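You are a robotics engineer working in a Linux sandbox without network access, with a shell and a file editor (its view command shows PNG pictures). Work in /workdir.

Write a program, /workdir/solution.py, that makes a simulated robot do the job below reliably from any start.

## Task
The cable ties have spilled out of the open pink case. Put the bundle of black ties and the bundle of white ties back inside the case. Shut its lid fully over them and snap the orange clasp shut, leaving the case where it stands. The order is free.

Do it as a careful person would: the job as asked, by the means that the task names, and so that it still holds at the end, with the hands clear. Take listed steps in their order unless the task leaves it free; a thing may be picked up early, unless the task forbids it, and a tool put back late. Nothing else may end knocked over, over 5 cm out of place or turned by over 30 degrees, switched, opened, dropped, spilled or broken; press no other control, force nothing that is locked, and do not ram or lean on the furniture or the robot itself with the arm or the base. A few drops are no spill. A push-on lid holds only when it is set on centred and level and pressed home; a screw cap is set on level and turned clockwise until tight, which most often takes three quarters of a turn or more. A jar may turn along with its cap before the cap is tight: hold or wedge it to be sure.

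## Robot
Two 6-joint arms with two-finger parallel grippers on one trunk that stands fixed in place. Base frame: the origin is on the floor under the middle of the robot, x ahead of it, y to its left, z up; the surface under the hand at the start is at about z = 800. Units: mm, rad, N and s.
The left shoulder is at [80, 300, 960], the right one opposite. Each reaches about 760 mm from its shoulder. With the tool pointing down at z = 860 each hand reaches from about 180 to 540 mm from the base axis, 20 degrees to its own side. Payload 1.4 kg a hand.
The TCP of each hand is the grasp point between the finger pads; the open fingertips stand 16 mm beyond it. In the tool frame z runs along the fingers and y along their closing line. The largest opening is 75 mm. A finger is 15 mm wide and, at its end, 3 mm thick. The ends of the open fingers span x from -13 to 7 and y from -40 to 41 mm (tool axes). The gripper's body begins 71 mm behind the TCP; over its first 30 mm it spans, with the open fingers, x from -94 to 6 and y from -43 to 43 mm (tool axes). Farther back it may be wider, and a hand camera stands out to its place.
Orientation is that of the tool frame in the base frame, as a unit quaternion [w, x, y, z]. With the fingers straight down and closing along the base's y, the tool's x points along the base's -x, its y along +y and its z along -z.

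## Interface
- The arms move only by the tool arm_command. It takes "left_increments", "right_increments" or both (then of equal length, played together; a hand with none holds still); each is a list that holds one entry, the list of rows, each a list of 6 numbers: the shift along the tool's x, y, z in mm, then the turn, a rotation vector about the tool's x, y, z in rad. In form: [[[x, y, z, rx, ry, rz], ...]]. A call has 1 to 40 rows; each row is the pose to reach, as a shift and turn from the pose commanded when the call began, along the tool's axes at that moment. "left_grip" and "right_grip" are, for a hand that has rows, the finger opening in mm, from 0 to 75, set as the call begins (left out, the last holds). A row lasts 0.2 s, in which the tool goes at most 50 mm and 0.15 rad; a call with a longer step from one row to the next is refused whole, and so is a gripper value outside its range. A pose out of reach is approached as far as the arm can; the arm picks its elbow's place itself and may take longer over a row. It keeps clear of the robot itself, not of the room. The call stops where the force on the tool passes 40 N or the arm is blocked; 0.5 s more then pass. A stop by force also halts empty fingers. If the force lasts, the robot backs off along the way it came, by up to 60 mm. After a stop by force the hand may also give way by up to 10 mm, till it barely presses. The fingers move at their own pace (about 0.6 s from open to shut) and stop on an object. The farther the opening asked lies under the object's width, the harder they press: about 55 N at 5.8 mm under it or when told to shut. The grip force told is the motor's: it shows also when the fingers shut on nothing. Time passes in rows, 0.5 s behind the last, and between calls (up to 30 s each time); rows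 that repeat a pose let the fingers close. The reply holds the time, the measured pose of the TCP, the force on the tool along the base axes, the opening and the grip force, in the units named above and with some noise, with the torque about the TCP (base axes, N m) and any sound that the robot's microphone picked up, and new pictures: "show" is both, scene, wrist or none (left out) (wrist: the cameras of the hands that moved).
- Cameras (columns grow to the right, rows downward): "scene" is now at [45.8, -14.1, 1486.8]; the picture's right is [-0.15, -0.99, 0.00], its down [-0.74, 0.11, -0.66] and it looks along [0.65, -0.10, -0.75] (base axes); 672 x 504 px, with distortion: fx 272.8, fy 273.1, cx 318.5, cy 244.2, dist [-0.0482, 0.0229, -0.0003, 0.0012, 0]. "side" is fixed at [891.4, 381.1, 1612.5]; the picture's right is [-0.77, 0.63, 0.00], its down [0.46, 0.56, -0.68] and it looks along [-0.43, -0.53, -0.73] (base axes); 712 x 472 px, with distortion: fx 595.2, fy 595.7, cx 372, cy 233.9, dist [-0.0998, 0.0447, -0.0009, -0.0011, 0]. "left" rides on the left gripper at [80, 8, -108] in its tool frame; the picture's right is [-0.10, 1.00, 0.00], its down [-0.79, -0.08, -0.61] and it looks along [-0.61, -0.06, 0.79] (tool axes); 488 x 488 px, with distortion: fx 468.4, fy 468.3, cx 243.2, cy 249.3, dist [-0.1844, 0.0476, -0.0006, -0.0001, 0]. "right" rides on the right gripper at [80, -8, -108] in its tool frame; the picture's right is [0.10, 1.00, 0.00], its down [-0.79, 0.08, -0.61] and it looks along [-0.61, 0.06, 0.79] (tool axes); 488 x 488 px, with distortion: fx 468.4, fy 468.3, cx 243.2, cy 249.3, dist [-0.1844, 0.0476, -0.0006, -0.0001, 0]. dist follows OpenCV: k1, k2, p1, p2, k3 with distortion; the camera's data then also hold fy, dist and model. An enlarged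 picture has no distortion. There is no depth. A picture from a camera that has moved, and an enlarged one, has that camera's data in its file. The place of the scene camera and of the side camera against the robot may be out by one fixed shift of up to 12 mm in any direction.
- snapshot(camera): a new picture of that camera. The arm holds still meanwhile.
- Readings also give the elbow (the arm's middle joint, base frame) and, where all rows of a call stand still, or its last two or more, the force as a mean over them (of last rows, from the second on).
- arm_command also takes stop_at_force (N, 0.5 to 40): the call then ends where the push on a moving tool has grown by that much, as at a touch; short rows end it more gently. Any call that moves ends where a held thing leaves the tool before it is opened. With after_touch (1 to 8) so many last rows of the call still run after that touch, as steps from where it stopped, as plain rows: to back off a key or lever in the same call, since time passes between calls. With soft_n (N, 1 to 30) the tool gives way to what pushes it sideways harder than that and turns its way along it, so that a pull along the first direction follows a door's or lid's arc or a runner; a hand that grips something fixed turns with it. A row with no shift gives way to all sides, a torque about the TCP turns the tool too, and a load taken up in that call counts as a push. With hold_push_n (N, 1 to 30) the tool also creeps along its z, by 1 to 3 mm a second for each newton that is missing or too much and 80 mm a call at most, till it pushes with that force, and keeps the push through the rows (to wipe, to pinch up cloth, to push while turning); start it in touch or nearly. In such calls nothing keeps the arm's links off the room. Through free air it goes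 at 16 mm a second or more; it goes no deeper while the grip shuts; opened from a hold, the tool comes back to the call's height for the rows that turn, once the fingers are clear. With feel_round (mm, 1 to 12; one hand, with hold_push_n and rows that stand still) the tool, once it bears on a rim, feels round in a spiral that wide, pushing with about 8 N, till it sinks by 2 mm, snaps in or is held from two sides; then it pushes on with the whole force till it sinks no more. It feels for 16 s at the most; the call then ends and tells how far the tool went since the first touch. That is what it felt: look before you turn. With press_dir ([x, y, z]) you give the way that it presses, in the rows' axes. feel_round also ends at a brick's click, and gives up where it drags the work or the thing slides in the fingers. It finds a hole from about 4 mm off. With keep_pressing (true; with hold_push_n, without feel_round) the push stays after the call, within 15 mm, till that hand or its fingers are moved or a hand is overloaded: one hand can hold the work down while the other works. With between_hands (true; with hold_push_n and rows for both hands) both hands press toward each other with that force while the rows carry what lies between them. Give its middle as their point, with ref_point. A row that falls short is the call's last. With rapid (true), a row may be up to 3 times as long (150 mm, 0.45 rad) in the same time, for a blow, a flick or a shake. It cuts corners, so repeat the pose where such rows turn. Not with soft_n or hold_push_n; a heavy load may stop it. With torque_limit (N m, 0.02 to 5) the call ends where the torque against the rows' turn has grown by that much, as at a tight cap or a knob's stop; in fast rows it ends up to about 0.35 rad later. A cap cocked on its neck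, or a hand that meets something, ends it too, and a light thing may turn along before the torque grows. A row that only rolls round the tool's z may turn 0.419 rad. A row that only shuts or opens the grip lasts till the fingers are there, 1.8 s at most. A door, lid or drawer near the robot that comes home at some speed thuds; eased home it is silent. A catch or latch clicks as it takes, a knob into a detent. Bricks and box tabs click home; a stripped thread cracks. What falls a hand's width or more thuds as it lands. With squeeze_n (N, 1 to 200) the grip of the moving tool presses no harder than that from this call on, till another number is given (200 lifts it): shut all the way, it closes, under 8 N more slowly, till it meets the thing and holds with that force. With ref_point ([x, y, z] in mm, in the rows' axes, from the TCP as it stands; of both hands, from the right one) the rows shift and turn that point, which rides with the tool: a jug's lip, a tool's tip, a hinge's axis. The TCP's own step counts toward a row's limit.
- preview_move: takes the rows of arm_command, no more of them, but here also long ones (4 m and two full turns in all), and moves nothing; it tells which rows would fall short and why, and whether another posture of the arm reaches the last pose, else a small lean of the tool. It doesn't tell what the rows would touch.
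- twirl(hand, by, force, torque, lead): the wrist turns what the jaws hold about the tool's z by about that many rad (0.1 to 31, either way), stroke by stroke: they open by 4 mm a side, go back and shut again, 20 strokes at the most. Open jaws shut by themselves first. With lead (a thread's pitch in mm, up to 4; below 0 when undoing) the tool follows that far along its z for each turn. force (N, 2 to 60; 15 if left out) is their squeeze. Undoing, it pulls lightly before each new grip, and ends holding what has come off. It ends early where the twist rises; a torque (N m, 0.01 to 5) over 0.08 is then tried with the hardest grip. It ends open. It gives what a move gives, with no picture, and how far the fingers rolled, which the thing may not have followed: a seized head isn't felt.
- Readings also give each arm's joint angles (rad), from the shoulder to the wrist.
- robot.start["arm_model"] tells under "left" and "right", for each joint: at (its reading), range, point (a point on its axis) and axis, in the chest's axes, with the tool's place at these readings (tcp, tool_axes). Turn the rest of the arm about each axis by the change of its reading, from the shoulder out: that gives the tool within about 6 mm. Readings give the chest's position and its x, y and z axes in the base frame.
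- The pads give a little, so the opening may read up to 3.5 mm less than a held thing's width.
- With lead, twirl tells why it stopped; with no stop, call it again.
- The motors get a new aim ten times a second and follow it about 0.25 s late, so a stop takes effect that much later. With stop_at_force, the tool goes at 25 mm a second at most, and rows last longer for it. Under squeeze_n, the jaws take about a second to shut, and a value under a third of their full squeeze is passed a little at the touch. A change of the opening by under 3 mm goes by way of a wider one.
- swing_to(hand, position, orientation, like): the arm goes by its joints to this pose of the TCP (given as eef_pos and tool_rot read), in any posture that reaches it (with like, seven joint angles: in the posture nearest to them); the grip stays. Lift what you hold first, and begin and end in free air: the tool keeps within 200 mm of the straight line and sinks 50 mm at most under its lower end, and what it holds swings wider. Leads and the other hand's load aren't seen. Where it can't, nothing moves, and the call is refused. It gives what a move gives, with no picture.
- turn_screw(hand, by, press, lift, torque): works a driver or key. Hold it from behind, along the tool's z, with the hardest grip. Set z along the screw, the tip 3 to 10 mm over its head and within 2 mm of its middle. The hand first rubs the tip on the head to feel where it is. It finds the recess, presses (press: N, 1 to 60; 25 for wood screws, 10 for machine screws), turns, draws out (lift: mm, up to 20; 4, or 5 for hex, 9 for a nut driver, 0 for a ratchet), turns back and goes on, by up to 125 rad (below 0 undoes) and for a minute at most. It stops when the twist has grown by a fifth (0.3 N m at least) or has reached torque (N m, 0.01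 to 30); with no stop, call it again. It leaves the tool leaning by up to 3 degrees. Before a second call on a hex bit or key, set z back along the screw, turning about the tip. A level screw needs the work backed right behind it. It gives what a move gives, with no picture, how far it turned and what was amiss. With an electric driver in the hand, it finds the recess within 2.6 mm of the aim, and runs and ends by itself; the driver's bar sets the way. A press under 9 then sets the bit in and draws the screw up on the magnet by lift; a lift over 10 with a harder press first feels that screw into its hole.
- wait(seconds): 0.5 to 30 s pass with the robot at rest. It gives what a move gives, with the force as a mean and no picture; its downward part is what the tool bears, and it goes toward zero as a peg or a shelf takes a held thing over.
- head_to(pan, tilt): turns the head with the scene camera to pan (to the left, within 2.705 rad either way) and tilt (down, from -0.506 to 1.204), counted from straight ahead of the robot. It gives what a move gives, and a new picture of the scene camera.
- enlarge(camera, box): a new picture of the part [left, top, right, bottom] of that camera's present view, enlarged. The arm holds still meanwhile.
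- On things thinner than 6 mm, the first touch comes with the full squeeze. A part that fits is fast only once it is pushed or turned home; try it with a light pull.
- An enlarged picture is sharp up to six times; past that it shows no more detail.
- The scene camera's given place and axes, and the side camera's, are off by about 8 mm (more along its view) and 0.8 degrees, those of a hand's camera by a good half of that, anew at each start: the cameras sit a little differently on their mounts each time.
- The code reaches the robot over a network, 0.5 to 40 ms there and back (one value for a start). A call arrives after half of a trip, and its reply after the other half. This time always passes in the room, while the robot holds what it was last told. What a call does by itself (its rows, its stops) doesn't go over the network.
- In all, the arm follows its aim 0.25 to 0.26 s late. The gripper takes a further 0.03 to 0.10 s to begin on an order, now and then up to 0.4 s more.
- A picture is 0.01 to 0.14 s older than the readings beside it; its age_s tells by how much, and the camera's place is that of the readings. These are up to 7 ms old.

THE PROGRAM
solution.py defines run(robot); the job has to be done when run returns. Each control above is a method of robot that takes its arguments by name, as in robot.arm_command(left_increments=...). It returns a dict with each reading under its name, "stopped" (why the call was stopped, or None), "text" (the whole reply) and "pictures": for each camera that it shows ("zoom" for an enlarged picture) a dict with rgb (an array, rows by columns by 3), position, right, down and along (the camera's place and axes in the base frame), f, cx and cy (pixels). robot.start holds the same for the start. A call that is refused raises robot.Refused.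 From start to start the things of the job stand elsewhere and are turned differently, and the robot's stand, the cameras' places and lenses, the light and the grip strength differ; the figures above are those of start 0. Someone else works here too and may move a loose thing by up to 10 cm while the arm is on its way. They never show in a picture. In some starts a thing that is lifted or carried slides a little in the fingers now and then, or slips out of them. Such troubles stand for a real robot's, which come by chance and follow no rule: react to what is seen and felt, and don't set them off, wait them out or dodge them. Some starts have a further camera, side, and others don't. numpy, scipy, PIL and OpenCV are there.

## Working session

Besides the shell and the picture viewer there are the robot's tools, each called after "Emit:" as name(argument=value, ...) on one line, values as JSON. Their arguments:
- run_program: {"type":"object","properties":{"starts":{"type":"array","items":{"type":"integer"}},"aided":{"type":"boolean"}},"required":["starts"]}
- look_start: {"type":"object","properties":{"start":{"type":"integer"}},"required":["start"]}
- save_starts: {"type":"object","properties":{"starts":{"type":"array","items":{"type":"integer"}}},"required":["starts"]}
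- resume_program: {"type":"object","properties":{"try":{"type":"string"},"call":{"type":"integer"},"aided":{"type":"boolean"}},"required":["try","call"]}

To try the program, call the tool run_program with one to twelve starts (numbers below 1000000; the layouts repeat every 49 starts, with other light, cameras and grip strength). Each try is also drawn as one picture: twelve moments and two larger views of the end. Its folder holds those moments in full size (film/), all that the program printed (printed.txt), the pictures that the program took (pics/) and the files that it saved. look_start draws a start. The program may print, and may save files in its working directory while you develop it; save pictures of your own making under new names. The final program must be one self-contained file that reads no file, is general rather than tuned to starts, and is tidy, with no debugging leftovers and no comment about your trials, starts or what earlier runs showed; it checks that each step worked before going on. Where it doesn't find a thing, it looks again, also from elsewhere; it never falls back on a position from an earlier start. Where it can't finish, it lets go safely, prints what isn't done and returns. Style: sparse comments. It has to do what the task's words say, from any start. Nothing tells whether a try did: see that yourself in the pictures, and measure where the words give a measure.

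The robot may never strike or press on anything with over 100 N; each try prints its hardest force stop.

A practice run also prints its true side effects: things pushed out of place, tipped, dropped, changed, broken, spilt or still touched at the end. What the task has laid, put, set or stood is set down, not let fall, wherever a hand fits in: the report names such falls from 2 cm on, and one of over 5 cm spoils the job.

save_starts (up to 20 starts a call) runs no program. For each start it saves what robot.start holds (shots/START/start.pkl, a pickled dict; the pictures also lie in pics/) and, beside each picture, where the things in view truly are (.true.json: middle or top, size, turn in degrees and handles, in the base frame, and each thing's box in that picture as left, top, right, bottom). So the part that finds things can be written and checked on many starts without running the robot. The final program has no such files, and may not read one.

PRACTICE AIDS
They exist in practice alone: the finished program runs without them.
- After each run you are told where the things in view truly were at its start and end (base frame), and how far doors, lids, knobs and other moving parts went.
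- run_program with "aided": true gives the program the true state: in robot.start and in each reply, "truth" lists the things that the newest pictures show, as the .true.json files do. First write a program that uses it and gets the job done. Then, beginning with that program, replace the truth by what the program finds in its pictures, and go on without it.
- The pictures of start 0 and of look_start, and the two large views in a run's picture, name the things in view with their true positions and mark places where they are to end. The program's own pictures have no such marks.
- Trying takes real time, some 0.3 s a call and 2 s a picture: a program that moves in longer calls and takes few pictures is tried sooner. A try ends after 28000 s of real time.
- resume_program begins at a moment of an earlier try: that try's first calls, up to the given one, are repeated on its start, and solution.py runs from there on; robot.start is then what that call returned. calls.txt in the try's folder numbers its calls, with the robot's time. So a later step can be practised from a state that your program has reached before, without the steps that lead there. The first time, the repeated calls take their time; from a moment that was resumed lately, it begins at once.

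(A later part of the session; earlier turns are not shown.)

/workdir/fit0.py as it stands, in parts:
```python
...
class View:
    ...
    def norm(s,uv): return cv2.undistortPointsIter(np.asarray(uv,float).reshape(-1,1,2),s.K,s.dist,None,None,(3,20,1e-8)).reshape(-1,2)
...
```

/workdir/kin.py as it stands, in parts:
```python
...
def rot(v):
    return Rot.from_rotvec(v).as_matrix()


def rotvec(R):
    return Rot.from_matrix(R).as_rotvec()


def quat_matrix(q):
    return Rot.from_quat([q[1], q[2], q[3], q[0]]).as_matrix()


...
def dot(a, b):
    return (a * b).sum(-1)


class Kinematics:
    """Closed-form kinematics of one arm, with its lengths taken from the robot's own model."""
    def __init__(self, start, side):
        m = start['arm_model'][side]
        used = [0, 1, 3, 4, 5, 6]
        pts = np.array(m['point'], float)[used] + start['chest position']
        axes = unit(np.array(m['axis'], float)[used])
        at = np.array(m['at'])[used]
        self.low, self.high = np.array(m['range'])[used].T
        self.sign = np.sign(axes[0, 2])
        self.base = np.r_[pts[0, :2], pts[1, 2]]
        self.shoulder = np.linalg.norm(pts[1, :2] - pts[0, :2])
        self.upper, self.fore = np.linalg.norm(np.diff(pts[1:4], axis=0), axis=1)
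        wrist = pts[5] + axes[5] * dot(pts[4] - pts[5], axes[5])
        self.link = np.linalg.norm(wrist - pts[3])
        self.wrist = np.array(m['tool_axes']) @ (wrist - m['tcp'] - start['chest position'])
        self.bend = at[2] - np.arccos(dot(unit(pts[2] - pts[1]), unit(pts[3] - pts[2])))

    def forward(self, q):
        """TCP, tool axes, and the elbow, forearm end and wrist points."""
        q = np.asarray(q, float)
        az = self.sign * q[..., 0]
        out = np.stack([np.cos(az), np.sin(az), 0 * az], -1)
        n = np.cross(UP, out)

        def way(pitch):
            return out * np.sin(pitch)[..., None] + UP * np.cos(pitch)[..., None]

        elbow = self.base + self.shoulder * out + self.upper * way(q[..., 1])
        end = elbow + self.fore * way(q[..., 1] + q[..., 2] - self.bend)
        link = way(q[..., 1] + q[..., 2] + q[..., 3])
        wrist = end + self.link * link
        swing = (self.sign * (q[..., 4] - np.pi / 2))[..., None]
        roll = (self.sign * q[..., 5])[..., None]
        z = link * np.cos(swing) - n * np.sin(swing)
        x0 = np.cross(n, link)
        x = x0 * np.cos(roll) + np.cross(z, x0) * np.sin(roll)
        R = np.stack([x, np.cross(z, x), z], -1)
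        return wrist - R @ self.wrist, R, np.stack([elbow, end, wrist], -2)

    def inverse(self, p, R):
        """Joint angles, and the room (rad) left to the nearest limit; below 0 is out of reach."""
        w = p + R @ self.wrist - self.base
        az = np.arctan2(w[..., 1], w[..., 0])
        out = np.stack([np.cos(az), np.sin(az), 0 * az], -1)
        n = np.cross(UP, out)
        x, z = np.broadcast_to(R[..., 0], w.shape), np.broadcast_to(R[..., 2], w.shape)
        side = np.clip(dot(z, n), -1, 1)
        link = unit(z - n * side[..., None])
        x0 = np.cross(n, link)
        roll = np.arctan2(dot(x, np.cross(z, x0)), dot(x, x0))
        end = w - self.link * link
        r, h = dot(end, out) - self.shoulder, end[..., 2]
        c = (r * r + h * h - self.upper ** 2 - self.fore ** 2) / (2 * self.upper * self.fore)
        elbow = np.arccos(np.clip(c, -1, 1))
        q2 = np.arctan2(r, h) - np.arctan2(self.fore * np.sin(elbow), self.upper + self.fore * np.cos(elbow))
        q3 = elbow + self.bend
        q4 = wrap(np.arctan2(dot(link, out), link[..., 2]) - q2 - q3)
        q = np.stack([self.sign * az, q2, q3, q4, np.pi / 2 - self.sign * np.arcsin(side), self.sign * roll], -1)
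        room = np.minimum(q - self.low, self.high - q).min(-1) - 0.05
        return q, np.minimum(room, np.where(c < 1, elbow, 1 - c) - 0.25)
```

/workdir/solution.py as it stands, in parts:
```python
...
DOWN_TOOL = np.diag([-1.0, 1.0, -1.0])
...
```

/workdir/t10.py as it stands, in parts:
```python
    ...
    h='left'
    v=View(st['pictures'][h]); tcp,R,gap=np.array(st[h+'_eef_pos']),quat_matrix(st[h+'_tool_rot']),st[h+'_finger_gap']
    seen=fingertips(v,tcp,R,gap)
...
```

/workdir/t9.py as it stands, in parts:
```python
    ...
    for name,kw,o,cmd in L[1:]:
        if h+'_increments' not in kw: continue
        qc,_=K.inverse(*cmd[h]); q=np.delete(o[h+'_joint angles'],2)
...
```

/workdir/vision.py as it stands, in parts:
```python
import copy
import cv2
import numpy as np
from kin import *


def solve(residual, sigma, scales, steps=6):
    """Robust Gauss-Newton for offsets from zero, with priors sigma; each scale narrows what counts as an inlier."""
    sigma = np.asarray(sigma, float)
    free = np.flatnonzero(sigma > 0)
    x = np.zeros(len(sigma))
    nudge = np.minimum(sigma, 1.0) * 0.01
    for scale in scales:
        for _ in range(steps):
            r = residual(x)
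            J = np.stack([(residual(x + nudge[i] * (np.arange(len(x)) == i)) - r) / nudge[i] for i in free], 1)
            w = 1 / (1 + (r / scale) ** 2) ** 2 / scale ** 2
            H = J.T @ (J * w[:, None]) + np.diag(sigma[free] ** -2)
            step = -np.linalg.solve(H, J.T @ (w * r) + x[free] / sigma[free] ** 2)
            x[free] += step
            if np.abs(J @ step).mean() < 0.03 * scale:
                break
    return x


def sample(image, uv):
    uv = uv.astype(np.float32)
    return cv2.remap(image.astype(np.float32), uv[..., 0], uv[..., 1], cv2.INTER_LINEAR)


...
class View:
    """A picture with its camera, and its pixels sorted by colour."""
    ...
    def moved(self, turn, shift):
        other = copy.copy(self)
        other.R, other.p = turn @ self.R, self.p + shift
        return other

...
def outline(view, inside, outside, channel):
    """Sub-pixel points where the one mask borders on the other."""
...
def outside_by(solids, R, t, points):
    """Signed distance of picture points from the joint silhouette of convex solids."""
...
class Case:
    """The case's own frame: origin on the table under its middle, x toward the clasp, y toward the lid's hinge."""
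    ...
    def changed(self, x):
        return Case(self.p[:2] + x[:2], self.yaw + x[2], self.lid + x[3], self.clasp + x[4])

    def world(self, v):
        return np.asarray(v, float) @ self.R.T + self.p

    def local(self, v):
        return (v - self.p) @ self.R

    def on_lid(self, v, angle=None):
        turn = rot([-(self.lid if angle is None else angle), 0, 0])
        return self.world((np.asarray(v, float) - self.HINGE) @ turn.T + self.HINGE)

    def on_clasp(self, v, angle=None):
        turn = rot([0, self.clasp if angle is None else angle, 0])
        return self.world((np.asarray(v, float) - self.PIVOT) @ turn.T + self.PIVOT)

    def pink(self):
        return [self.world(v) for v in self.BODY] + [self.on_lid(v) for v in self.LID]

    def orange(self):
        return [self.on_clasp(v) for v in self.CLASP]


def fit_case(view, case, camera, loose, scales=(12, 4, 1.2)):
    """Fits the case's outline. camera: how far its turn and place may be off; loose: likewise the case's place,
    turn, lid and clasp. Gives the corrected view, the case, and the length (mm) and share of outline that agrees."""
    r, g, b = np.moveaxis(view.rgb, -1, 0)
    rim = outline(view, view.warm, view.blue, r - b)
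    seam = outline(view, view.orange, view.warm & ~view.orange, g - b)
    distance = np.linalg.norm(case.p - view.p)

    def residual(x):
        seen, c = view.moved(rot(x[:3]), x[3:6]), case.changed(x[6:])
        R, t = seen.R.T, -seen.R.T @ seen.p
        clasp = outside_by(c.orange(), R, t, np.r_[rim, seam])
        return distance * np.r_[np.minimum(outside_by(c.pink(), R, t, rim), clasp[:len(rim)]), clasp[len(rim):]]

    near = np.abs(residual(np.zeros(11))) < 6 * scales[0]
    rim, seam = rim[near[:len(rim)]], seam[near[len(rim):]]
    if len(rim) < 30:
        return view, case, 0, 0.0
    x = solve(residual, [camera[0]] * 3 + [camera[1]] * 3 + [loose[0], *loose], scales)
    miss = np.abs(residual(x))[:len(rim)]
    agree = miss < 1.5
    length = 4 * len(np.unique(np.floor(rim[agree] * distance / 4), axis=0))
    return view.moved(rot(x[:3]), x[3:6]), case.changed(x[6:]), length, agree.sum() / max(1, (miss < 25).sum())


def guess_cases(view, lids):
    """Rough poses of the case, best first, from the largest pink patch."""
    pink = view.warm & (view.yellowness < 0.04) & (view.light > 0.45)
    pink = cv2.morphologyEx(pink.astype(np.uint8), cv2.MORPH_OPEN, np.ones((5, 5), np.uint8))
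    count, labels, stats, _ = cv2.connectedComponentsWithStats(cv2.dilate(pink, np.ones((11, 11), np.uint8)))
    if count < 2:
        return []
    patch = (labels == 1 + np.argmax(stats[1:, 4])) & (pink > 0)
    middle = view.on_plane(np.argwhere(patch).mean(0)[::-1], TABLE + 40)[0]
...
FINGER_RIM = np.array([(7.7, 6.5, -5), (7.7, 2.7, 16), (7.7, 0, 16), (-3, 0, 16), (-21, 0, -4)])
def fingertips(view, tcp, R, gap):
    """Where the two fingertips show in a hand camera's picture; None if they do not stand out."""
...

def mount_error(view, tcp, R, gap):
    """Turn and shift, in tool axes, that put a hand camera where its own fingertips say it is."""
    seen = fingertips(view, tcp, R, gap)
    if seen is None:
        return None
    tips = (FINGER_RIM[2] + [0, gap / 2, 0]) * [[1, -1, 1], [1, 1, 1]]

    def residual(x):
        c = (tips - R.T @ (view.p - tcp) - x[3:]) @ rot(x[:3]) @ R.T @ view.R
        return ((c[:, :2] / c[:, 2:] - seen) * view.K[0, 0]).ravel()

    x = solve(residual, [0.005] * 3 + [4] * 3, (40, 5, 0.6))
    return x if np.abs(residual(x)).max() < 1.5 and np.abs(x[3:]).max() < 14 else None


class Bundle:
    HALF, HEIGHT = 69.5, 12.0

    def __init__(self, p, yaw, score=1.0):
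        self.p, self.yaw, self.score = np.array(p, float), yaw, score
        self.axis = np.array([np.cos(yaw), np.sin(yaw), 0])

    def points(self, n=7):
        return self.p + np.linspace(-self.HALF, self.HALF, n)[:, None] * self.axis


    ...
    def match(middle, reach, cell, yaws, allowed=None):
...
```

View /workdir/v/a.png

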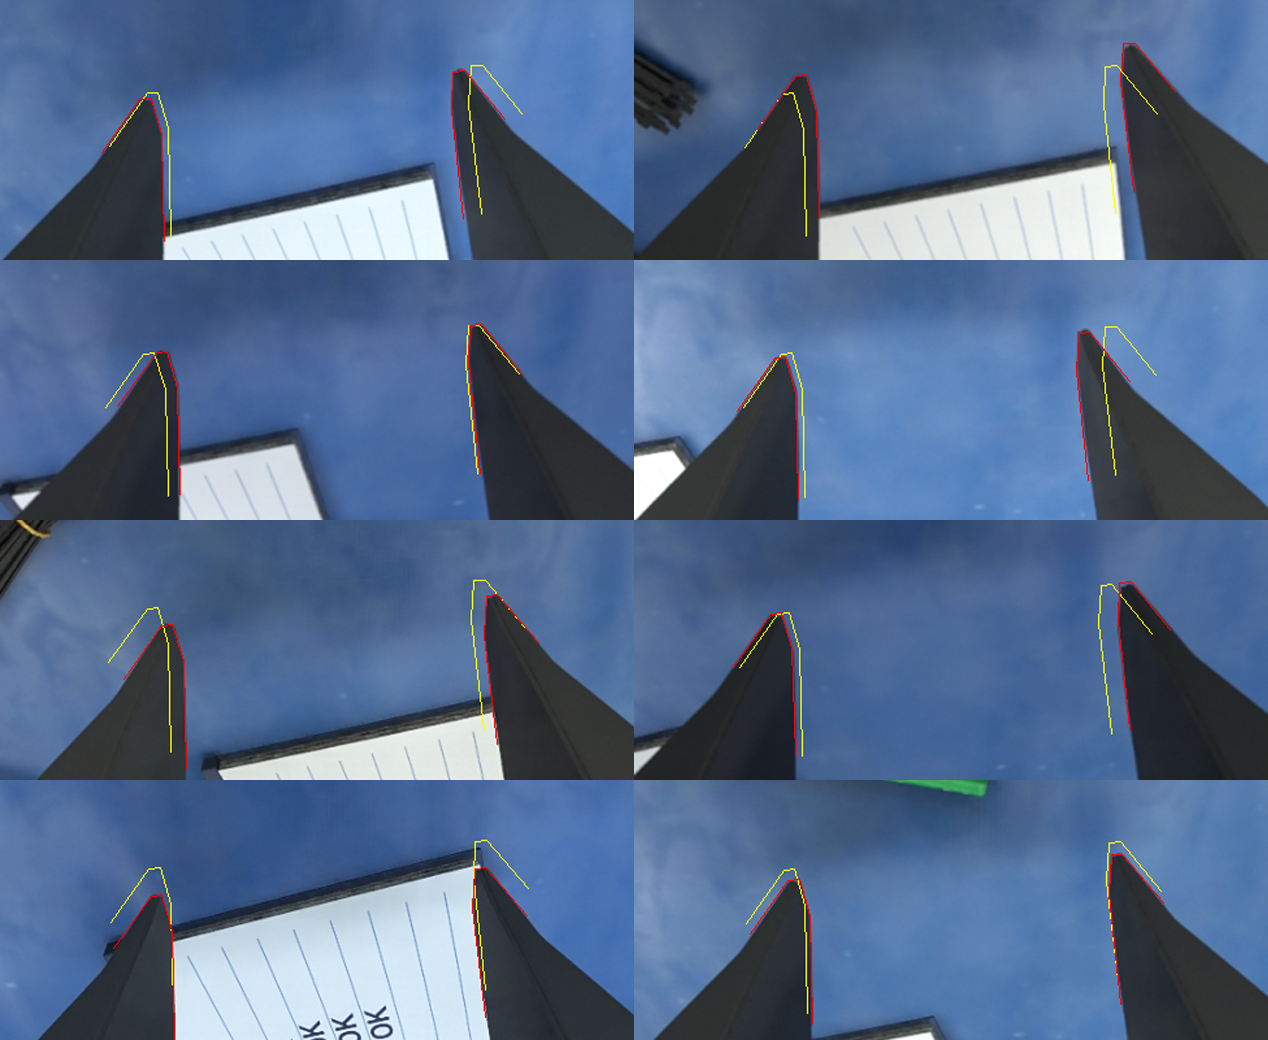

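```bash
cd /workdir && python - <<'E'
import re
k=open('kin.py').read()
k=k.replace("import numpy as np\n","import copy\nimport numpy as np\n")
k=k.replace("""pts[3] - pts[2])))

""","""pts[3] - pts[2])))
        self.offset = np.zeros(6)

    def adjusted(self, x):
        other = copy.copy(self)
        other.offset, other.upper, other.fore, other.base = x[:6], self.upper + x[6], self.fore + x[7], self.base + x[8:11]
        return other

""")
k=k.replace("q = np.asarray(q, float)\n","q = q + self.offset\n")
k=k.replace("""        room = np.minimum(q - self.low""","""        q = q - self.offset
        room = np.minimum(q - self.low""")
k=k.replace("np.where(c < 1, elbow, 1 - c) - 0.25)","np.where(c < 1, elbow - max(self.offset[2], 0), 1 - c) - 0.25)")
open('kin.py','w').write(k)

v=open('vision.py').read()
old=v[v.index('def solve('):v.index('def sample(')]
new='''def solve(residual, sigma, scales=(None,), steps=6):
    """Gauss-Newton for offsets from zero with priors sigma; gives them and their covariance.
    Each scale narrows what counts as an inlier; without one, all residuals count and have a spread of 1."""
    sigma = np.asarray(sigma, float)
    x = np.zeros(len(sigma))
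    nudges = np.diag(np.clip(sigma, 1e-3, 1.0) * 0.01)
    for scale in scales:
        for _ in range(steps):
            r = residual(x)
            J = np.stack([(residual(x + n) - r) / n.sum() if s else 0 * r for n, s in zip(nudges, sigma)], 1)
            w = 1 / (1 + (r / scale) ** 2) ** 2 / scale ** 2 if scale else np.ones(len(r))
            prior = np.maximum(sigma, 1e-6) ** -2
            cov = np.linalg.inv(J.T @ (J * w[:, None]) + np.diag(prior))
            step = -cov @ (J.T @ (w * r) + prior * x)
            x = x + step
            if np.abs(J @ step).mean() < 0.03 * (scale or 1):
                break
    return x, cov


'''
v=v.replace(old,new)
old=v[v.index('def fit_case('):v.index('def guess_cases(')]
new='''class Fit:
    """The case's outline fitted to a picture. camera: how far its turn and place may be off; loose: likewise the
    case's place, turn, lid and clasp. Holds the corrected view and case, and how much outline (mm) agrees."""

    def __init__(self, view, case, camera, loose, scales=(12, 4, 1.2)):
        r, g, b = np.moveaxis(view.rgb, -1, 0)
        rim = outline(view, view.warm, view.blue, r - b)
        seam = outline(view, view.orange, view.warm & ~view.orange, g - b)
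        distance = np.linalg.norm(case.p - view.p)

        def residual(x):
            seen, c = view.moved(rot(x[:3]), x[3:6]), case.changed(x[6:])
            R, t = seen.R.T, -seen.R.T @ seen.p
            clasp = outside_by(c.orange(), R, t, np.r_[rim, seam])
            return distance * np.r_[np.minimum(outside_by(c.pink(), R, t, rim), clasp[:len(rim)]), clasp[len(rim):]]

        near = np.abs(residual(np.zeros(11))) < 6 * scales[0]
        rim, seam = rim[near[:len(rim)]], seam[near[len(rim):]]
        self.view, self.case, self.length, self.share = view, case, 0, 0.0
        if len(rim) >= 30:
            x, cov = solve(residual, [camera[0]] * 3 + [camera[1]] * 3 + [loose[0], *loose], scales)
            miss = np.abs(residual(x))[:len(rim)]
            self.view, self.case, self.cov = view.moved(rot(x[:3]), x[3:6]), case.changed(x[6:]), cov
            self.length = 4 * len(np.unique(np.floor(rim[miss < 1.5] * distance / 4), axis=0))
            self.share = (miss < 1.5).sum() / max(1, (miss < 25).sum())
        self.good = self.length > 170 and self.share > 0.55


'''
v=v.replace(old,new)
old=v[v.index('def mount_error('):v.index('class Bundle')]
v=v.replace(old,'')
open('vision.py','w').write(v)
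E
cat > arm.py <<'E'
import numpy as np
from vision import *


def between(a, b, shift, turn):
    """Poses on the straight way from pose a to pose b, without a."""
    d, w = b[0] - a[0], rotvec(a[1].T @ b[1])
    n = int(np.ceil(max(1, np.linalg.norm(d) / shift, np.linalg.norm(w) / turn)))
    t = np.arange(1, n + 1)[:, None] / n
    return a[0] + t * d, a[1] @ rot(t * w)


class Arm:
    """One arm. Its model takes joint readings to poses over the table; its camera keeps that model calibrated."""
    PLAY = np.radians([0.17, 0.55, 0.45, 0.38, 0.28, 0.28])
    # Joint offsets, two link lengths, the shoulder's place, the camera's turn and shift on its mount.
    SPREAD = np.r_[np.radians([1.5, 1.5, 1.5, 3.5, 1.5, 3]), 4, 4, 15, 15, 3, [0.005] * 3, [4] * 3]
    DRIFT = np.r_[np.radians([0, 0.05, 0.05, 0.15, 0.1, 0.1]), 0, 0, 0.3, 0.3, 0.8, [0] * 6]

    def __init__(self, robot, side):
        self.robot, self.side = robot, side
        self.model = self.nominal = Kinematics(robot.start, side)
        self.errors, self.cov, self.looks = np.zeros(17), np.diag(self.SPREAD ** 2), 0
        self.take(robot.start)
        self.aim, self.commanded, self.lead = self.q, self.read, np.zeros(6)

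    def take(self, reply):
        self.reply = reply
        self.read = np.array(reply[self.side + '_eef_pos']), quat_matrix(reply[self.side + '_tool_rot'])
        self.q = self.nominal.inverse(*self.read)[0]
        self.gap = reply[self.side + '_finger_gap']

    def pose(self, q=None):
        return self.model.forward(self.q if q is None else q)[:2]

    def send(self, qs, grip=None, **options):
        """Plays joint vectors as rows. False where the arm was stopped on the way."""
        for first in range(0, len(qs), 40):
            p, R, _ = self.nominal.forward(np.array(qs[first:first + 40]))
            p0, R0 = self.commanded
            call = dict(options, **{self.side + '_increments': [np.c_[(p - p0) @ R0, rotvec(R0.T @ R)].tolist()]})
            if grip is not None:
                call[self.side + '_grip'] = grip
            self.take(self.robot.arm_command(**call))
            self.commanded = p[-1], R[-1]
            if self.reply['stopped'] or any('out of reach' in key for key in self.reply):
                self.aim, self.commanded, self.lead = self.q, self.read, np.zeros(6)
                return False
        return True

    def follow(self, path, pace=40, rest=0, **options):
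        """Goes through joint vectors, each joint sent a little ahead to make up for its friction."""
        rows = []
        for q in path:
            p, R, _ = self.nominal.forward(np.linspace(self.aim, q, 9))
            shift = np.linalg.norm(np.diff(p, axis=0), axis=1).max()
            turn = np.linalg.norm(rotvec(R[:-1].swapaxes(1, 2) @ R[1:]), axis=1).max()
            n = int(np.ceil(8 * max(shift / min(pace, 36), turn / min(pace / 200, 0.11), 0.01)))
            for step in np.linspace(self.aim, q, n + 1)[1:]:
                change = np.clip(2 * (step - self.aim), -self.PLAY, self.PLAY)
                self.lead = np.clip(self.lead + change, np.minimum(self.lead, -self.PLAY), np.maximum(self.lead, self.PLAY))
                self.aim = step
                rows.append(step + self.lead)
        return self.send(rows + rows[-1:] * rest, **options)

    def line(self, p, R=None, **options):
        here = self.pose(self.aim)
        q, room = self.model.inverse(*between(here, (p, here[1] if R is None else R), 36, 0.11))
        return room.min() > -0.06 and self.follow(q, **options)

    def settle(self, within=1.5):
        for _ in range(3):
            if np.linalg.norm(self.pose()[0] - self.pose(self.aim)[0]) < within:
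                break
            miss = np.clip(self.aim - self.q, -0.012, 0.012)
            back = miss * self.lead < 0
            self.lead = np.clip(self.lead + miss * (1 + back), -0.035, 0.035)
            self.send([self.aim + self.lead])

    def grip(self, gap, **options):
        self.send([self.aim + self.lead] * 2, grip=gap, **options)

    def placed(self, view, errors):
        """The hand camera's view, moved to where the model says the camera is."""
        p, R, _ = self.nominal.adjusted(errors).forward(self.q)
        place = p + R @ (self.read[1].T @ (view.p - self.read[0]) + errors[14:])
        return view.moved(R @ rot(errors[11:14]) @ self.read[1].T, place - view.p)

    def update(self, residual, slack=()):
        """Kalman step on the model's errors and on further offsets with spread slack. Gives a surprise score,
        those offsets, and a function that adopts the result."""
        root = np.linalg.cholesky(self.cov + np.diag(self.DRIFT ** 2))
        u, cov = solve(lambda u: residual(self.errors + root @ u[:17], u[17:] * slack), np.ones(17 + len(slack)))
        errors = self.errors + root @ u[:17]

        def adopt():
            self.errors, self.cov, self.model = errors, root @ cov[:17, :17] @ root.T, self.nominal.adjusted(errors)

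        return dot(u, u) + (residual(errors, u[17:] * slack) ** 2).sum(), u[17:] * slack, adopt

    def learn_mount(self, view):
        seen = fingertips(view, *self.read, self.gap) if self.gap > 60 else None
        if seen is not None:
            tips = (FINGER_RIM[2] + [0, self.gap / 2, 0]) * [[1, -1, 1], [1, 1, 1]]

            def residual(errors, _):
                (p, R, _), camera = self.nominal.adjusted(errors).forward(self.q), self.placed(view, errors)
                c = (p + tips @ R.T - camera.p) @ camera.R
                return ((c[:, :2] / c[:, 2:] - seen) * view.K[0, 0]).ravel() / 1.5

            surprise, _, adopt = self.update(residual)
            if surprise < 20:
                adopt()

    def learn_case(self, view, fit, slack):
        """Matches the model to a fit of the case in this hand's picture; gives the case where it then stands."""
        white = np.linalg.inv(np.linalg.cholesky(fit.cov[:6, :6] * 6))

        def residual(errors, x):
            camera, case = self.placed(view, errors), fit.case.changed(np.r_[x, 0, 0])
            return white @ np.r_[rotvec(fit.case.R @ case.R.T @ camera.R @ fit.view.R.T),
                                 fit.case.world(case.local(camera.p)) - fit.view.p]

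        for spread in (slack, 60):
            surprise, x, adopt = self.update(residual, np.array([1, 1, 0.005]) * spread)
            if surprise < 40:
                adopt()
                self.looks += 1
                return fit.case.changed(np.r_[x, 0, 0])
        return None
E
cat > t11.py <<'E'
from arm import *
import pickle,time
np.set_printoptions(suppress=True,linewidth=200)
class Rb: pass
for run in('006_start4','006_start24','006_start46'):
  L=pickle.load(open(f'runs/{run}/log.pkl','rb')); rb=Rb(); rb.start=st=L[0][2]
  v=View(st['pictures']['scene'])
  f=max([Fit(v,g,(0.012,9),(30,.3,.1,.1),(15,5,2)) for g in guess_cases(v,[Case.LID_OPEN])[:3]],key=lambda f:f.length*f.share)
  z=View(L[1][2]['pictures']['zoom']).moved(f.view.R@v.R.T,f.view.p-v.p)
  f=Fit(z,f.case,(0.012,9),(20,.05,.05,.1),(5,1.2)); case=f.case
  print(run,case.p.round(1),np.degrees([case.yaw,case.lid,case.clasp]).round(1),f.length,f.share,(f.view.p-v.p).round(1))
  for h in('right','left'):
    a=Arm(rb,h); a.learn_mount(View(st['pictures'][h])); print(h,a.errors[11:].round(3))
    for name,kw,o,cmd in L[1:]:
        if h not in o['pictures']: continue
        t=time.time()
        a.take(o); v=View(o['pictures'][h]); a.learn_mount(v); p0,R0=a.pose(); c0=case
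        f=Fit(a.placed(v,a.errors),case,(0.06,15),(0,0,.03,.05))
        c=a.learn_case(v,f,1.5) if f.good else None
        case=c or case; p1,R1=a.pose()
        print('  ',f.length,round(f.share,2),c is not None,'jump',(case.local(p1)-c0.local(p0)).round(1),np.degrees(rotvec(R1@R0.T)).round(1),'case',(case.p-c0.p).round(1),np.degrees([case.lid,case.clasp]).round(1),a.errors[14:].round(1),round(time.time()-t,2))
    print(np.degrees(a.errors[:6]).round(1),a.errors[6:11].round(1))
E
python t11.py
```

```text
006_start4 [580.1 -18.9 800. ] [168.9 109.8  78.1] 1100 0.9987531172069826 [-0.5  0.2  9. ]
right [-0.     0.001 -0.001  8.308  2.193 -8.098]
   540 0.94 True jump [-8.7 14.8 -5.3] [-3.3  1.8  1.6] case [-0.1  0.   0. ] [110.2  75.7] [ 8.2  2.2 -8.1] 0.21
   904 0.98 True jump [-0.6  1.5  0.5] [-0.5 -0.  -0.1] case [-0.3  0.9  0. ] [110.3  77.3] [ 8.9  2.1 -8.4] 1.18
   1032 0.99 True jump [ 1.3  0.9 -2.9] [-0.3  0.1 -0.1] case [0.5 0.3 0. ] [110.2  81.1] [ 9.5  1.8 -8.3] 1.22
   916 0.93 True jump [ 0.5 -2.1 -0.4] [-0.2  0.1  0. ] case [ 0.  -0.5  0. ] [110.2  75.8] [ 9.5  1.8 -8.3] 0.28
   600 0.96 True jump [ 0.4 -2.9  1.1] [0.2 0.1 0.1] case [-0.  -1.4  0. ] [110.4  74.2] [ 9.7  1.6 -8. ] 1.21
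   632 1.0 True jump [ 1.7 -1.4 -1.1] [-0.   0.2  0.1] case [ 0.8 -1.1  0. ] [110.6  74.5] [ 9.7  1.5 -7.9] 1.17
   800 1.0 True jump [ 1.7  1.1 -2.5] [-0.   0.1 -0. ] case [0.8 0.1 0. ] [109.9  74.4] [ 9.6  1.6 -7.9] 0.19
   556 0.88 True jump [-2.2  1.   1. ] [ 0.1 -0.2  0.1] case [-0.7  0.6  0. ] [111.   73.4] [ 9.7  1.5 -7.9] 1.31
[-0.4  0.2  0.3  3.3  1.2 -3. ] [ 0.9 -0.  13.3  0.2 -0.6]
left [-0.001  0.     0.001  2.954  3.272 -2.863]
   740 0.93 True jump [-7.2  3.   2.4] [ 2.2 -1.  -1.2] case [-0.   0.1  0. ] [110.   75.9] [ 2.9  3.2 -2.9] 0.3
   856 0.96 True jump [-0.5  2.4  0.3] [-0.  -0.1 -0.1] case [0.1 0.8 0. ] [110.   71.2] [ 3.1  3.3 -2.7] 1.26
   944 0.97 True jump [ 1.   0.2 -1.4] [-0.2  0.1 -0.1] case [0.6 0.2 0. ] [109.5  70.5] [ 3.4  3.1 -2.7] 1.2
   1012 0.97 True jump [ 0.4  0.2 -2.8] [-0.2 -0.3 -0. ] case [-0.5 -0.4  0. ] [110.1  70.9] [ 3.2  3.  -2.7] 0.28
   1084 0.98 True jump [-0.7  0.2 -0.2] [0.3 0.  0. ] case [-0.4  0.1  0. ] [110.2  77.8] [ 3.5  2.6 -2.8] 1.23
   920 0.98 True jump [ 0.1 -1.7 -1.5] [0.1 0.1 0. ] case [-0.3 -0.8  0. ] [110.3  80.1] [ 3.7  2.6 -2.6] 1.3
   908 0.97 True jump [-0.2  1.3  3.6] [-0.2 -0.   0. ] case [0.3 0.8 0. ] [109.9  78. ] [ 3.7  2.5 -2.6] 0.31
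[ 0.6 -0.2  0.5  0.   1.7 -1.7] [ 1.9  1.   5.3 -7.9 -0.1]
006_start24 [527.  -19.2 800. ] [321.7 109.8  71.2] 1096 1.0 [-1.3 -0.3 14. ]
right [-0.001  0.     0.003  2.897 -2.039 -1.997]
   616 0.92 True jump [-0.1  5.  -5.3] [-2.4  1.4  5. ] case [-0.1 -0.   0. ] [109.6  70.6] [ 2.8 -2.2 -2. ] 0.38
   1004 0.95 True jump [ 2.6 -1.3  0.4] [-0.  -0.2  0. ] case [-0.3  0.7  0. ] [110.2  71.2] [ 2.9 -2.4 -1.6] 1.28
   1064 1.0 True jump [ 1.1 -1.7 -1. ] [-0.4 -0.1 -0. ] case [0.2 0.7 0. ] [110.   70.6] [ 3.2 -3.1 -1.3] 1.18
   848 1.0 True jump [-0.3  0.2  1.7] [ 0.4 -0.1 -0.1] case [-0.1 -0.5  0. ] [109.4  71. ] [ 3.1 -3.2 -1.4] 0.18
   1056 0.99 True jump [-1.2  0.6 -0.4] [-0.1  0.2 -0.1] case [-0.1 -0.7  0. ] [109.5  70.3] [ 2.8 -3.5 -1.2] 0.89
   1096 1.0 True jump [-2.1 -0.1 -1.2] [-0.  -0.1  0.1] case [ 0.9 -0.9  0. ] [109.1  71. ] [ 2.4 -3.6 -1.1] 0.92
   716 0.99 True jump [-0.2 -2.2  0.8] [-0.  -0.2 -0. ] case [0.5 0.7 0. ] [108.6  72.2] [ 2.3 -3.6 -1.1] 0.19
   756 0.96 True jump [-0.1  2.  -0.1] [ 0.1 -0.1 -0. ] case [-0.5 -0.8  0. ] [109.1  71.1] [ 2.3 -3.6 -1.2] 0.85
[-0.4 -0.3  1.   1.8 -1.  -6. ] [ 1.1 -0.8  9.9 12.4 -1.6]
left [-0.001 -0.001  0.003 -4.648 -3.921 -0.578]
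   728 1.0 True jump [-4.2  2.4  4.7] [-0.3 -1.4  0.5] case [ 0.1 -0.   0. ] [110.   70.4] [-4.6 -4.  -0.6] 0.29
   784 1.0 True jump [-0.7 -1.4  0.2] [ 0.   0.1 -0.2] case [0.7 0.4 0. ] [110.   70.4] [-3.9 -3.6 -0.5] 1.15
   644 1.0 True jump [-1.9 -0.2 -1. ] [0.  0.1 0. ] case [ 0.5 -0.4  0. ] [110.3  71. ] [-3.7 -3.5 -0.4] 1.15
   680 1.0 True jump [ 0.3 -1.5 -2.6] [-0.   0.1 -0. ] case [0.  0.3 0. ] [109.9  71. ] [-3.7 -3.5 -0.4] 0.19
   824 1.0 True jump [1.3 0.6 2.3] [ 0.1 -0.   0.1] case [-0.6 -0.3  0. ] [109.8  71. ] [-3.5 -3.8 -0.2] 1.18
   880 1.0 True jump [-0.7  1.  -0.6] [0.1 0.  0.1] case [-0.1 -0.8  0. ] [109.7  71.4] [-3.5 -3.9 -0.2] 1.17
   624 1.0 True jump [ 0.3  1.7 -1.7] [ 0.1 -0.1 -0.1] case [-0.4 -0.5  0. ] [110.   71.5] [-3.5 -3.8 -0.2] 0.14
   708 1.0 True jump [ 0.5 -1.6  0.4] [-0.1 -0.   0. ] case [0.3 0.7 0. ] [110.   71.1] [-3.5 -3.9 -0.3] 0.98
[-0.6  0.5 -0.4 -1.2  0.5 -0.2] [  3.4   0.4 -11.2   3.6   0.7]
006_start46 [ 555.1 -125.6  800. ] [271.3 109.6  70. ] 1300 0.9943883277216611 [-2.1  3.6 18. ]
right [ 0.001 -0.    -0.004  1.546  5.493 -4.116]
   1144 0.96 True jump [-5.7  8.5  6.5] [ 1.4 -3.7  3.2] case [0. 0. 0.] [110.   69.8] [ 1.6  5.4 -4.1] 0.34
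   872 0.97 True jump [ 1.1 -0.2  2.7] [0.1 0.  0. ] case [-0.   0.2  0. ] [110.3  68.8] [ 1.7  5.4 -4.4] 0.97
   1108 0.99 True jump [ 1.3 -0.1 -0.1] [ 0.2 -0.1  0. ] case [-0.1  0.4  0. ] [110.   68.8] [ 1.8  5.6 -4.4] 0.94
   1080 1.0 True jump [ 0.6 -1.2 -0.2] [0.  0.1 0. ] case [0.5 0.4 0. ] [110.1  68.8] [ 1.9  5.7 -4.3] 0.13
   1104 1.0 True jump [ 1.6 -1.2 -1.7] [-0.1 -0.4  0.1] case [0.5 0.2 0. ] [109.7  69.6] [ 2.   5.7 -4.2] 1.04
   992 1.0 True jump [-2.3 -0.4  0.4] [ 0.  -0.1 -0. ] case [ 0.2 -1.1  0. ] [110.2  69.7] [ 1.9  5.6 -4.1] 1.01
   928 1.0 True jump [-1.2 -1.7  0.4] [-0.2  0.1 -0. ] case [ 0.9 -0.7  0. ] [110.7  70.3] [ 1.8  5.4 -4. ] 0.17
   988 0.99 True jump [-2.1 -0.2 -1.1] [-0.2  0.2 -0. ] case [ 0.1 -0.9  0. ] [110.1  71. ] [ 1.8  5.1 -4. ] 1.06
   1112 0.99 True jump [0.9 1.4 0.4] [-0.  -0.2  0.1] case [-0.5  0.3  0. ] [110.2  70.2] [ 1.8  5.2 -4. ] 1.05
[ 0.6  0.3 -0.9 -3.6 -0.7 -2.5] [ 2.7 -0.  -7.7 -5.   0.5]
left [ 0.    -0.     0.001  2.333 -1.5   -4.096]
   964 1.0 True jump [3.8 8.4 3.4] [-0.8 -1.3  1.2] case [-0.  0.  0.] [110.6  69.3] [ 2.3 -1.6 -4.1] 0.24
   1020 1.0 True jump [ 3.3 -3.1  1.4] [0.2 0.2 0.1] case [1.  1.1 0. ] [110.3  69.3] [ 2.4 -1.  -3.7] 1.01
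   844 0.98 True jump [-1.1 -0.7 -1.6] [ 0.1  0.1 -0. ] case [ 0.3 -0.3  0. ] [110.   69.2] [ 2.7 -0.7 -3.5] 1.18
   956 1.0 True jump [ 1.5 -0.2 -2. ] [0.1 0.2 0.1] case [0.1 0.3 0. ] [110.3  69.3] [ 2.7 -0.7 -3.5] 0.19
   1036 0.99 True jump [-0.7  2.9  0.8] [ 0.1 -0.   0. ] case [-1.4 -0.2  0. ] [110.1  69.2] [ 2.9 -0.9 -3.4] 1.18
   1120 0.98 True jump [-1.8  0.3 -0.1] [0.1 0.  0.2] case [-0.3 -1.3  0. ] [110.4  68.4] [ 3.2 -0.9 -3.2] 1.18
[-0.5 -0.1  0.1 -0.7  0.8  0.6] [ 2.5  0.4  0.2 -7.1  0.6]
```

```bash
cd /workdir && cat > build.py <<'E'
import sys,re
mods=sys.argv[1:]
head=[];body=[]
for m in mods:
    L=open(m+'.py').read().split('\n'); keep=[]
    for l in L:
        if re.match(r'from \w+ import \*',l): continue
        if re.match(r'(import|from) ',l):
            if l not in head: head.append(l)
            continue
        keep.append(l)
    body.append('\n'.join(keep).strip('\n'))
std=sorted(h for h in head if h.split()[1] in('copy','itertools','math','time','pickle','collections'))
rest=sorted((h for h in head if h not in std),key=lambda h:(h.startswith('from'),h))
doc=open('doc.txt').read() if 'task' in mods else ''
open('solution.py','w').write(doc+'\n'.join(std)+'\n\n'+'\n'.join(rest)+'\n\n'+'\n\n\n'.join(body)+'\n')
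E
cat > spy.py <<'E'
import pickle
np.set_printoptions(suppress=True,linewidth=200)
class Spy:
    def __init__(s,robot):
        s.r=robot; s.start=robot.start; s.Refused=robot.Refused; s.T={}; s.n=0; s.log=[('start',{},robot.start)]; s.note(robot.start); s.T0=dict(s.T)
    def note(s,o):
        for t in o.get('truth',[]): s.T[t['name']]=t
    def __getattr__(s,name):
        def f(**kw):
            o=getattr(s.r,name)(**kw); s.n+=1; s.note(o); s.log.append((name,kw,o)); s.o=o
            extra={k:v for k,v in o.items() if ('sound' in k or 'heard' in k or 'reach' in k)}
            if extra or o.get('stopped'): print('   #',s.n,o.get('stopped'),extra)
            return o
        return f
    def state(s):
        T=s.T; c=T['pink case']; c0=s.T0['pink case']
        return '#%d case d%s dyaw %s tilt %s lid %s clasp %s'%(s.n,np.array(c['centre'])-c0['centre'],c['yaw']-c0['yaw'],c['tilt'],T['pink case lid']['now'],T.get('orange case clasp',{}).get('now'))
    def save(s): pickle.dump(s.log,open('log.pkl','wb'))
def orient(az,tilt,roll,side=0):
    return rot([0,0,az])@rot([0,-tilt,0])@rot([side,0,0])@DOWN_TOOL@rot([0,0,roll])
def scene_case(S):
    v=View(S.start['pictures']['scene'])
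    f=max([Fit(v,g,(0.012,9),(30,.3,.1,.1),(15,5,2)) for g in guess_cases(v,[Case.LID_OPEN])[:3]],key=lambda f:f.length*f.share)
    return f.case
def look(a,case,slack=1.5,loose=(0,0,.03,.05)):
    a.send([a.aim+a.lead],show='both'); v=View(a.reply['pictures'][a.side])
    if a.looks<2: a.learn_mount(v)
    f=Fit(a.placed(v,a.errors),case,(0.06,15),loose)
    c=a.learn_case(v,f,slack) if f.good else None
    print('look',f.length,round(f.share,2),c is not None and (c.p-case.p).round(1),np.degrees([f.case.lid,f.case.clasp]).round(1))
    return c or case
def calibrate(a,case,rolls=(0,.8)):
    az=np.arctan2(*(case.p-a.model.base)[[1,0]])
    a.line(a.pose()[0]+[0,0,90])
    a.follow([a.model.inverse(a.model.base*[1,1,0]+[330,0,1050],orient(0,.5,0))[0]])
    for roll in rolls:
        R=orient(az,.5,roll)
        for dist in (150,170,200,230,260,300):
            p=case.p+[0,0,38]-R@np.array([-0.61,0,0.79])*dist*.6-R[:,2]*dist*.45
            low=min(p[2],(p+R@[80,0,-108])[2],(p+R@[0,40,16])[2],(p+R@[0,-40,16])[2])
            if low>975 and a.model.inverse(p,R)[1]>0.03: break
        else: continue
        a.follow([a.model.inverse(p,R)[0]],rest=1); case=look(a,case)
    return case
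def tip_to(S,a,tip,R,label='',joint=False,settle=False,see=True,at=(2,0,16),**kw):
    p=tip-R@np.array(at,float)
    q,room=a.model.inverse(p,R)
    if room<-.05: print('UNREACH',label,room,q); return
    if see and not settle: kw['show']='scene'
    a.follow([q],**kw) if joint else a.line(p,R,**kw)
    if settle:
        a.settle()
        if see: a.send([a.aim+a.lead],show='scene')
    if see: print(label,'err',(a.pose()[0]-p).round(1),'F',a.reply[a.side+'_contact_force'],'gap',a.gap,S.state())
E
cat > exp3.py <<'E'
def run(robot):
    S=Spy(robot); case=scene_case(S); a=Arm(S,'right')
    case=calibrate(a,case)
    az=np.arctan2(*(case.p-a.model.base)[[1,0]])
    R=orient(az,.5,0)
    P=lambda ang,off=0,r=95:case.on_lid([0,58-r,44.6+off],np.radians(ang))
    tip_to(S,a,P(110,35)+[0,0,70],R,'above',joint=True,grip=0)
    tip_to(S,a,P(110,35),R,'behind')
    for ang in(110,100,90,75,60):
        tip_to(S,a,P(ang,8),R,'lid %d'%ang,pace=8)
    tip_to(S,a,P(70,8),R,'back',pace=8)
    for ang in(45,30,15):
        tip_to(S,a,P(ang,3),R,'lid %d'%ang,pace=8)
    tip_to(S,a,P(25,3),R,'back',pace=8)
    for ang in(5,0,-3):
        tip_to(S,a,P(ang,0),R,'lid %d'%ang,pace=8)
    tip_to(S,a,P(0,50),R,'off')
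    case=Case(case.p,case.yaw,0.0)
    R=orient(az,.9,1.57)
    C=lambda ang,r=29,off=0:case.on_clasp([108.1+off,0,16+r],np.radians(ang))
    tip_to(S,a,case.world([175,0,90]),R,'clasp above',joint=True)
    tip_to(S,a,case.world([160,0,40]),R,'clasp pre',see=False)
    case=look(a,case,10,(0,0,.1,.05))
    tip_to(S,a,case.world([150,0,6]),R,'low',settle=True)
    tip_to(S,a,case.world([124,0,6]),R,'under',pace=6)
    for ang in(60,50,40):
        tip_to(S,a,C(ang,22,1),R,'clasp %d'%ang,pace=4)
    tip_to(S,a,C(55,22,4),R,'back',pace=4)
    for ang in(30,20):
        tip_to(S,a,C(ang,24,0),R,'clasp %d'%ang,pace=4)
    tip_to(S,a,C(35,24,4),R,'back',pace=4)
    for ang in(10,0,-10,-20):
        tip_to(S,a,C(ang,26,0),R,'clasp %d'%ang,pace=4)
    tip_to(S,a,case.world([160,0,60]),R,'off')
    S.save()
E
python build.py kin vision arm spy exp3 && python -c "import solution"
```

```text
(no output)
```

Emit:
run_program(starts=[4], aided=true)

```text
start 4: the program ran to its end; ended at 47 s after 33 calls; force stops 0; side effects: none; picture: runs/007_start4/film.png
truly, at the start (base frame, mm): black cable tie bundle middle [414.0, 81.0, 806.0], turned 67.0 degrees; pink case middle [576.0, -12.0, 818.0], turned 169.0 degrees; white cable tie bundle middle [574.0, 127.0, 806.0], turned -38.0 degrees; pink case lid middle [560.0, -93.0, 889.0], turned to 110.0 degrees (shut 0.0, open 110.0); orange case clasp middle [466.0, 9.0, 815.0], turned to 70.0 degrees (shut 0.0, open 70.0); green pen middle [342.0, 317.0, 804.0], turned -110.0 degrees; wound stator middle [420.0, -379.0, 824.0], turned 178.0 degrees; wound stator middle [464.0, -380.0, 861.0], turned -92.0 degrees; wound stator middle [508.0, -379.0, 898.0], turned 179.0 degrees; wound stator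 middle [508.0, -380.0, 824.0], turned -89.0 degrees; wound stator middle [419.0, -471.0, 861.0], turned -88.0 degrees; wound stator middle [552.0, -379.0, 861.0], turned 179.0 degrees; wound stator middle [552.0, -381.0, 935.0], turned 180.0 degrees; wound stator middle [375.0, -472.0, 824.0], turned 179.0 degrees; wound stator middle [463.0, -472.0, 898.0], turned -180.0 degrees; wound stator middle [463.0, -472.0, 824.0], turned 179.0 degrees
truly, at the end (base frame, mm): black cable tie bundle middle [414.0, 81.0, 806.0], turned 67.0 degrees; pink case middle [590.0, -10.0, 818.0], turned 167.0 degrees; white cable tie bundle middle [574.0, 127.0, 806.0], turned -38.0 degrees; pink case lid middle [588.0, -13.0, 858.0], turned to 17.3 degrees (shut 0.0, open 110.0); orange case clasp middle [488.0, 13.0, 829.0], turned to 0.0 degrees (shut 0.0, open 70.0); green pen middle [342.0, 317.0, 804.0], turned -110.0 degrees; tally book middle [594.0, 283.0, 804.0], turned -172.0 degrees; slotted stator middle [372.0, 550.0, 836.0], turned -149.0 degrees; wound stator middle [420.0, -379.0, 824.0], turned 178.0 degrees; wound stator middle [464.0, -380.0, 861.0], turned -92.0 degrees; water bottle middle [734.0, 505.0, 966.0], turned -160.0 degrees; wound stator middle [508.0, -379.0, 898.0], turned 179.0 degrees; wound stator middle [508.0, -380.0, 824.0], turned -89.0 degrees; black-grip vice lever middle [808.0, 0.0, 930.0], turned to 0.0 degrees (shut 0.0, open 100.0); wound stator middle [552.0, -379.0, 861.0], turned 179.0 degrees; wound stator middle [552.0, -381.0, 935.0], turned 180.0 degrees
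truly, parts that move: pink case lid turns from 0 (shut) to 110 (open) degrees: 110 at the start, 17.3 to 110 on the way, 17.3 at the end; orange case clasp turns from 0 (shut) to 70 (open) degrees: 70 at the start, -0 to 70 on the way, 0 at the end; black-grip vice lever turns from 0 (shut) to 100 (open) degrees: 0 at the start, 0 to 0 on the way, 0 at the end
5159184 0.05314031]
UNREACH lid 30 -0.29412295126631527 [0.54567672 1.21652925 0.23839049 1.12389746 1.56329144 0.07455937]
UNREACH lid 15 -0.3002707739772381 [0.56220135 1.26101489 0.23839049 1.07964869 1.57121016 0.08906504]
UNREACH back -0.2992193974523589 [0.55208882 1.23096615 0.23839049 1.10953884 1.56636456 0.08018761]
UNREACH lid 5 -0.28418737841357555 [0.56895184 1.29769224 0.23839049 1.04310118 1.5744439  0.094992  ]
UNREACH lid 0 -0.27316870015868333 [0.57040316 1.3133698  0.23839049 1.02745403 1.57513904 0.09626638]
UNREACH lid -3 -0.2651897040446898 [0.5708203  1.32277106 0.23839049 1.01806168 1.57533883 0.09663267]
UNREACH off -0.39044879927471965 [0.57040316 1.22276519 0.23839049 1.11805865 1.57513904 0.09626638]
clasp above err [-0.6  1.1 -1.7] F [3.8, 0.6, -4.6] gap 0.0 #15 case d[-2.  1.  0.] dyaw 0.0 tilt 0 lid 25.5 clasp 70.0
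look 108 0.69 False [-5.  72.4]
low err [ 0.7  1.2 -0.3] F [-1.5, -0.1, 3.2] gap 0.0 #20 case d[-2.  1.  0.] dyaw 0.0 tilt 0 lid 25.5 clasp 70.0
under err [-3.4  1.5 -0.5] F [-5.2, -2.1, 4.7] gap 0.0 #21 case d[5. 1. 0.] dyaw -1.0 tilt 0 lid 22.0 clasp 68.6
clasp 60 err [-2.8 -0.1 -2.6] F [1.5, 0.7, -4.6] gap 0.0 #22 case d[6. 1. 0.] dyaw -1.0 tilt 0 lid 21.5 clasp 57.6
clasp 50 err [-3.1 -0.2 -3.1] F [0.2, 1.1, -3.5] gap 0.0 #23 case d[6. 1. 0.] dyaw -1.0 tilt 0 lid 21.4 clasp 51.5
clasp 40 err [-3.2 -0.2 -3.9] F [1.2, 2.2, -3.7] gap 0.0 #24 case d[7. 1. 0.] dyaw -1.0 tilt 0 lid 21.0 clasp 46.7
back err [ 0.4 -0.2 -0.4] F [3.4, 1.5, 1.2] gap 0.0 #25 case d[8. 1. 0.] dyaw -1.0 tilt 0 lid 20.3 clasp 38.7
clasp 30 err [-1.2 -0.6 -2.5] F [-0.4, -0.4, -3.0] gap 0.0 #26 case d[8. 2. 0.] dyaw -1.0 tilt 0 lid 20.2 clasp 34.3
clasp 20 err [-3.  -0.6 -3.6] F [-0.5, -0.1, -2.3] gap 0.0 #27 case d[8. 2. 0.] dyaw -1.0 tilt 0 lid 20.1 clasp 29.9
back err [ 0.5  0.3 -1.1] F [0.4, 0.1, 2.7] gap 0.0 #28 case d[8. 2. 0.] dyaw -2.0 tilt 0 lid 19.8 clasp 25.4
clasp 10 err [-1.8 -1.  -4.1] F [-3.3, -0.1, -2.6] gap 0.0 #29 case d[8. 2. 0.] dyaw -2.0 tilt 0 lid 19.7 clasp 19.0
clasp 0 err [-1.6 -1.  -3.1] F [-1.3, 0.5, -2.3] gap 0.0 #30 case d[9. 2. 0.] dyaw -2.0 tilt 0 lid 19.3 clasp 10.3
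clasp -10 err [-1.7 -0.4 -1.5] F [-2.2, -0.6, -0.3] gap 0.0 #31 case d[10.  3.  0.] dyaw -2.0 tilt 0 lid 18.8 clasp -0.0
clasp -20 err [-2.6 -0.7 -2. ] F [-4.7, -2.2, 1.4] gap 0.0 #32 case d[14.  2.  0.] dyaw -2.0 tilt 0 lid 17.3 clasp -0.0
off err [-1.3 -1.1 -4.2] F [5.5, 4.0, -2.2] gap 0.0 #33 case d[14.  2.  0.] dyaw -2.0 tilt 0 lid 17.3 clasp 0.0
```

```bash
cd /workdir && head -12 runs/007_start4/printed.txt
```

```text
look 532 0.96 [-0.1  0.1  0. ] [110.   73.8]
look 796 0.99 [-0.2  0.9  0. ] [110.1  73.1]
above err [-0.6 -0.9  0.5] F [-12.4, -3.2, -5.0] gap 0.0 #7 case d[0. 0. 0.] dyaw 0.0 tilt 0 lid 110.0 clasp 70.0
behind err [-0.8 -1.  -7.6] F [8.8, 1.9, 1.4] gap 0.0 #8 case d[0. 0. 0.] dyaw 0.0 tilt 0 lid 108.2 clasp 70.0
lid 110 err [-0.2 -2.   0.9] F [-3.4, -2.0, 0.7] gap 0.0 #9 case d[0. 0. 0.] dyaw 0.0 tilt 0 lid 100.7 clasp 70.0
lid 100 err [ 0.1 -1.3  1.6] F [-7.0, -2.8, -2.7] gap 0.0 #10 case d[0. 0. 0.] dyaw 0.0 tilt 0 lid 94.2 clasp 70.0
lid 90 err [-0.5 -1.8  1.9] F [-7.3, -4.1, -2.6] gap 0.0 #11 case d[0. 0. 0.] dyaw 0.0 tilt 0 lid 87.6 clasp 70.0
lid 75 err [ 0.2 -1.8  2. ] F [-11.3, -5.5, -3.2] gap 0.0 #12 case d[0. 0. 0.] dyaw 0.0 tilt 0 lid 75.8 clasp 70.0
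lid 60 err [ 0.1 -1.6 -0.3] F [-9.9, -5.1, -3.7] gap 0.0 #13 case d[0. 0. 0.] dyaw 0.0 tilt 0 lid 60.8 clasp 70.0
back err [ 0.   0.4 -1.1] F [9.2, 4.8, 3.2] gap 0.0 #14 case d[0. 0. 0.] dyaw 0.0 tilt 0 lid 60.8 clasp 70.0
UNREACH lid 45 -0.26104277755187666 [0.52127115 1.17655571 0.23839049 1.16373132 1.55159184 0.05314031]
UNREACH lid 30 -0.29412295126631527 [0.54567672 1.21652925 0.23839049 1.12389746 1.56329144 0.07455937]
```

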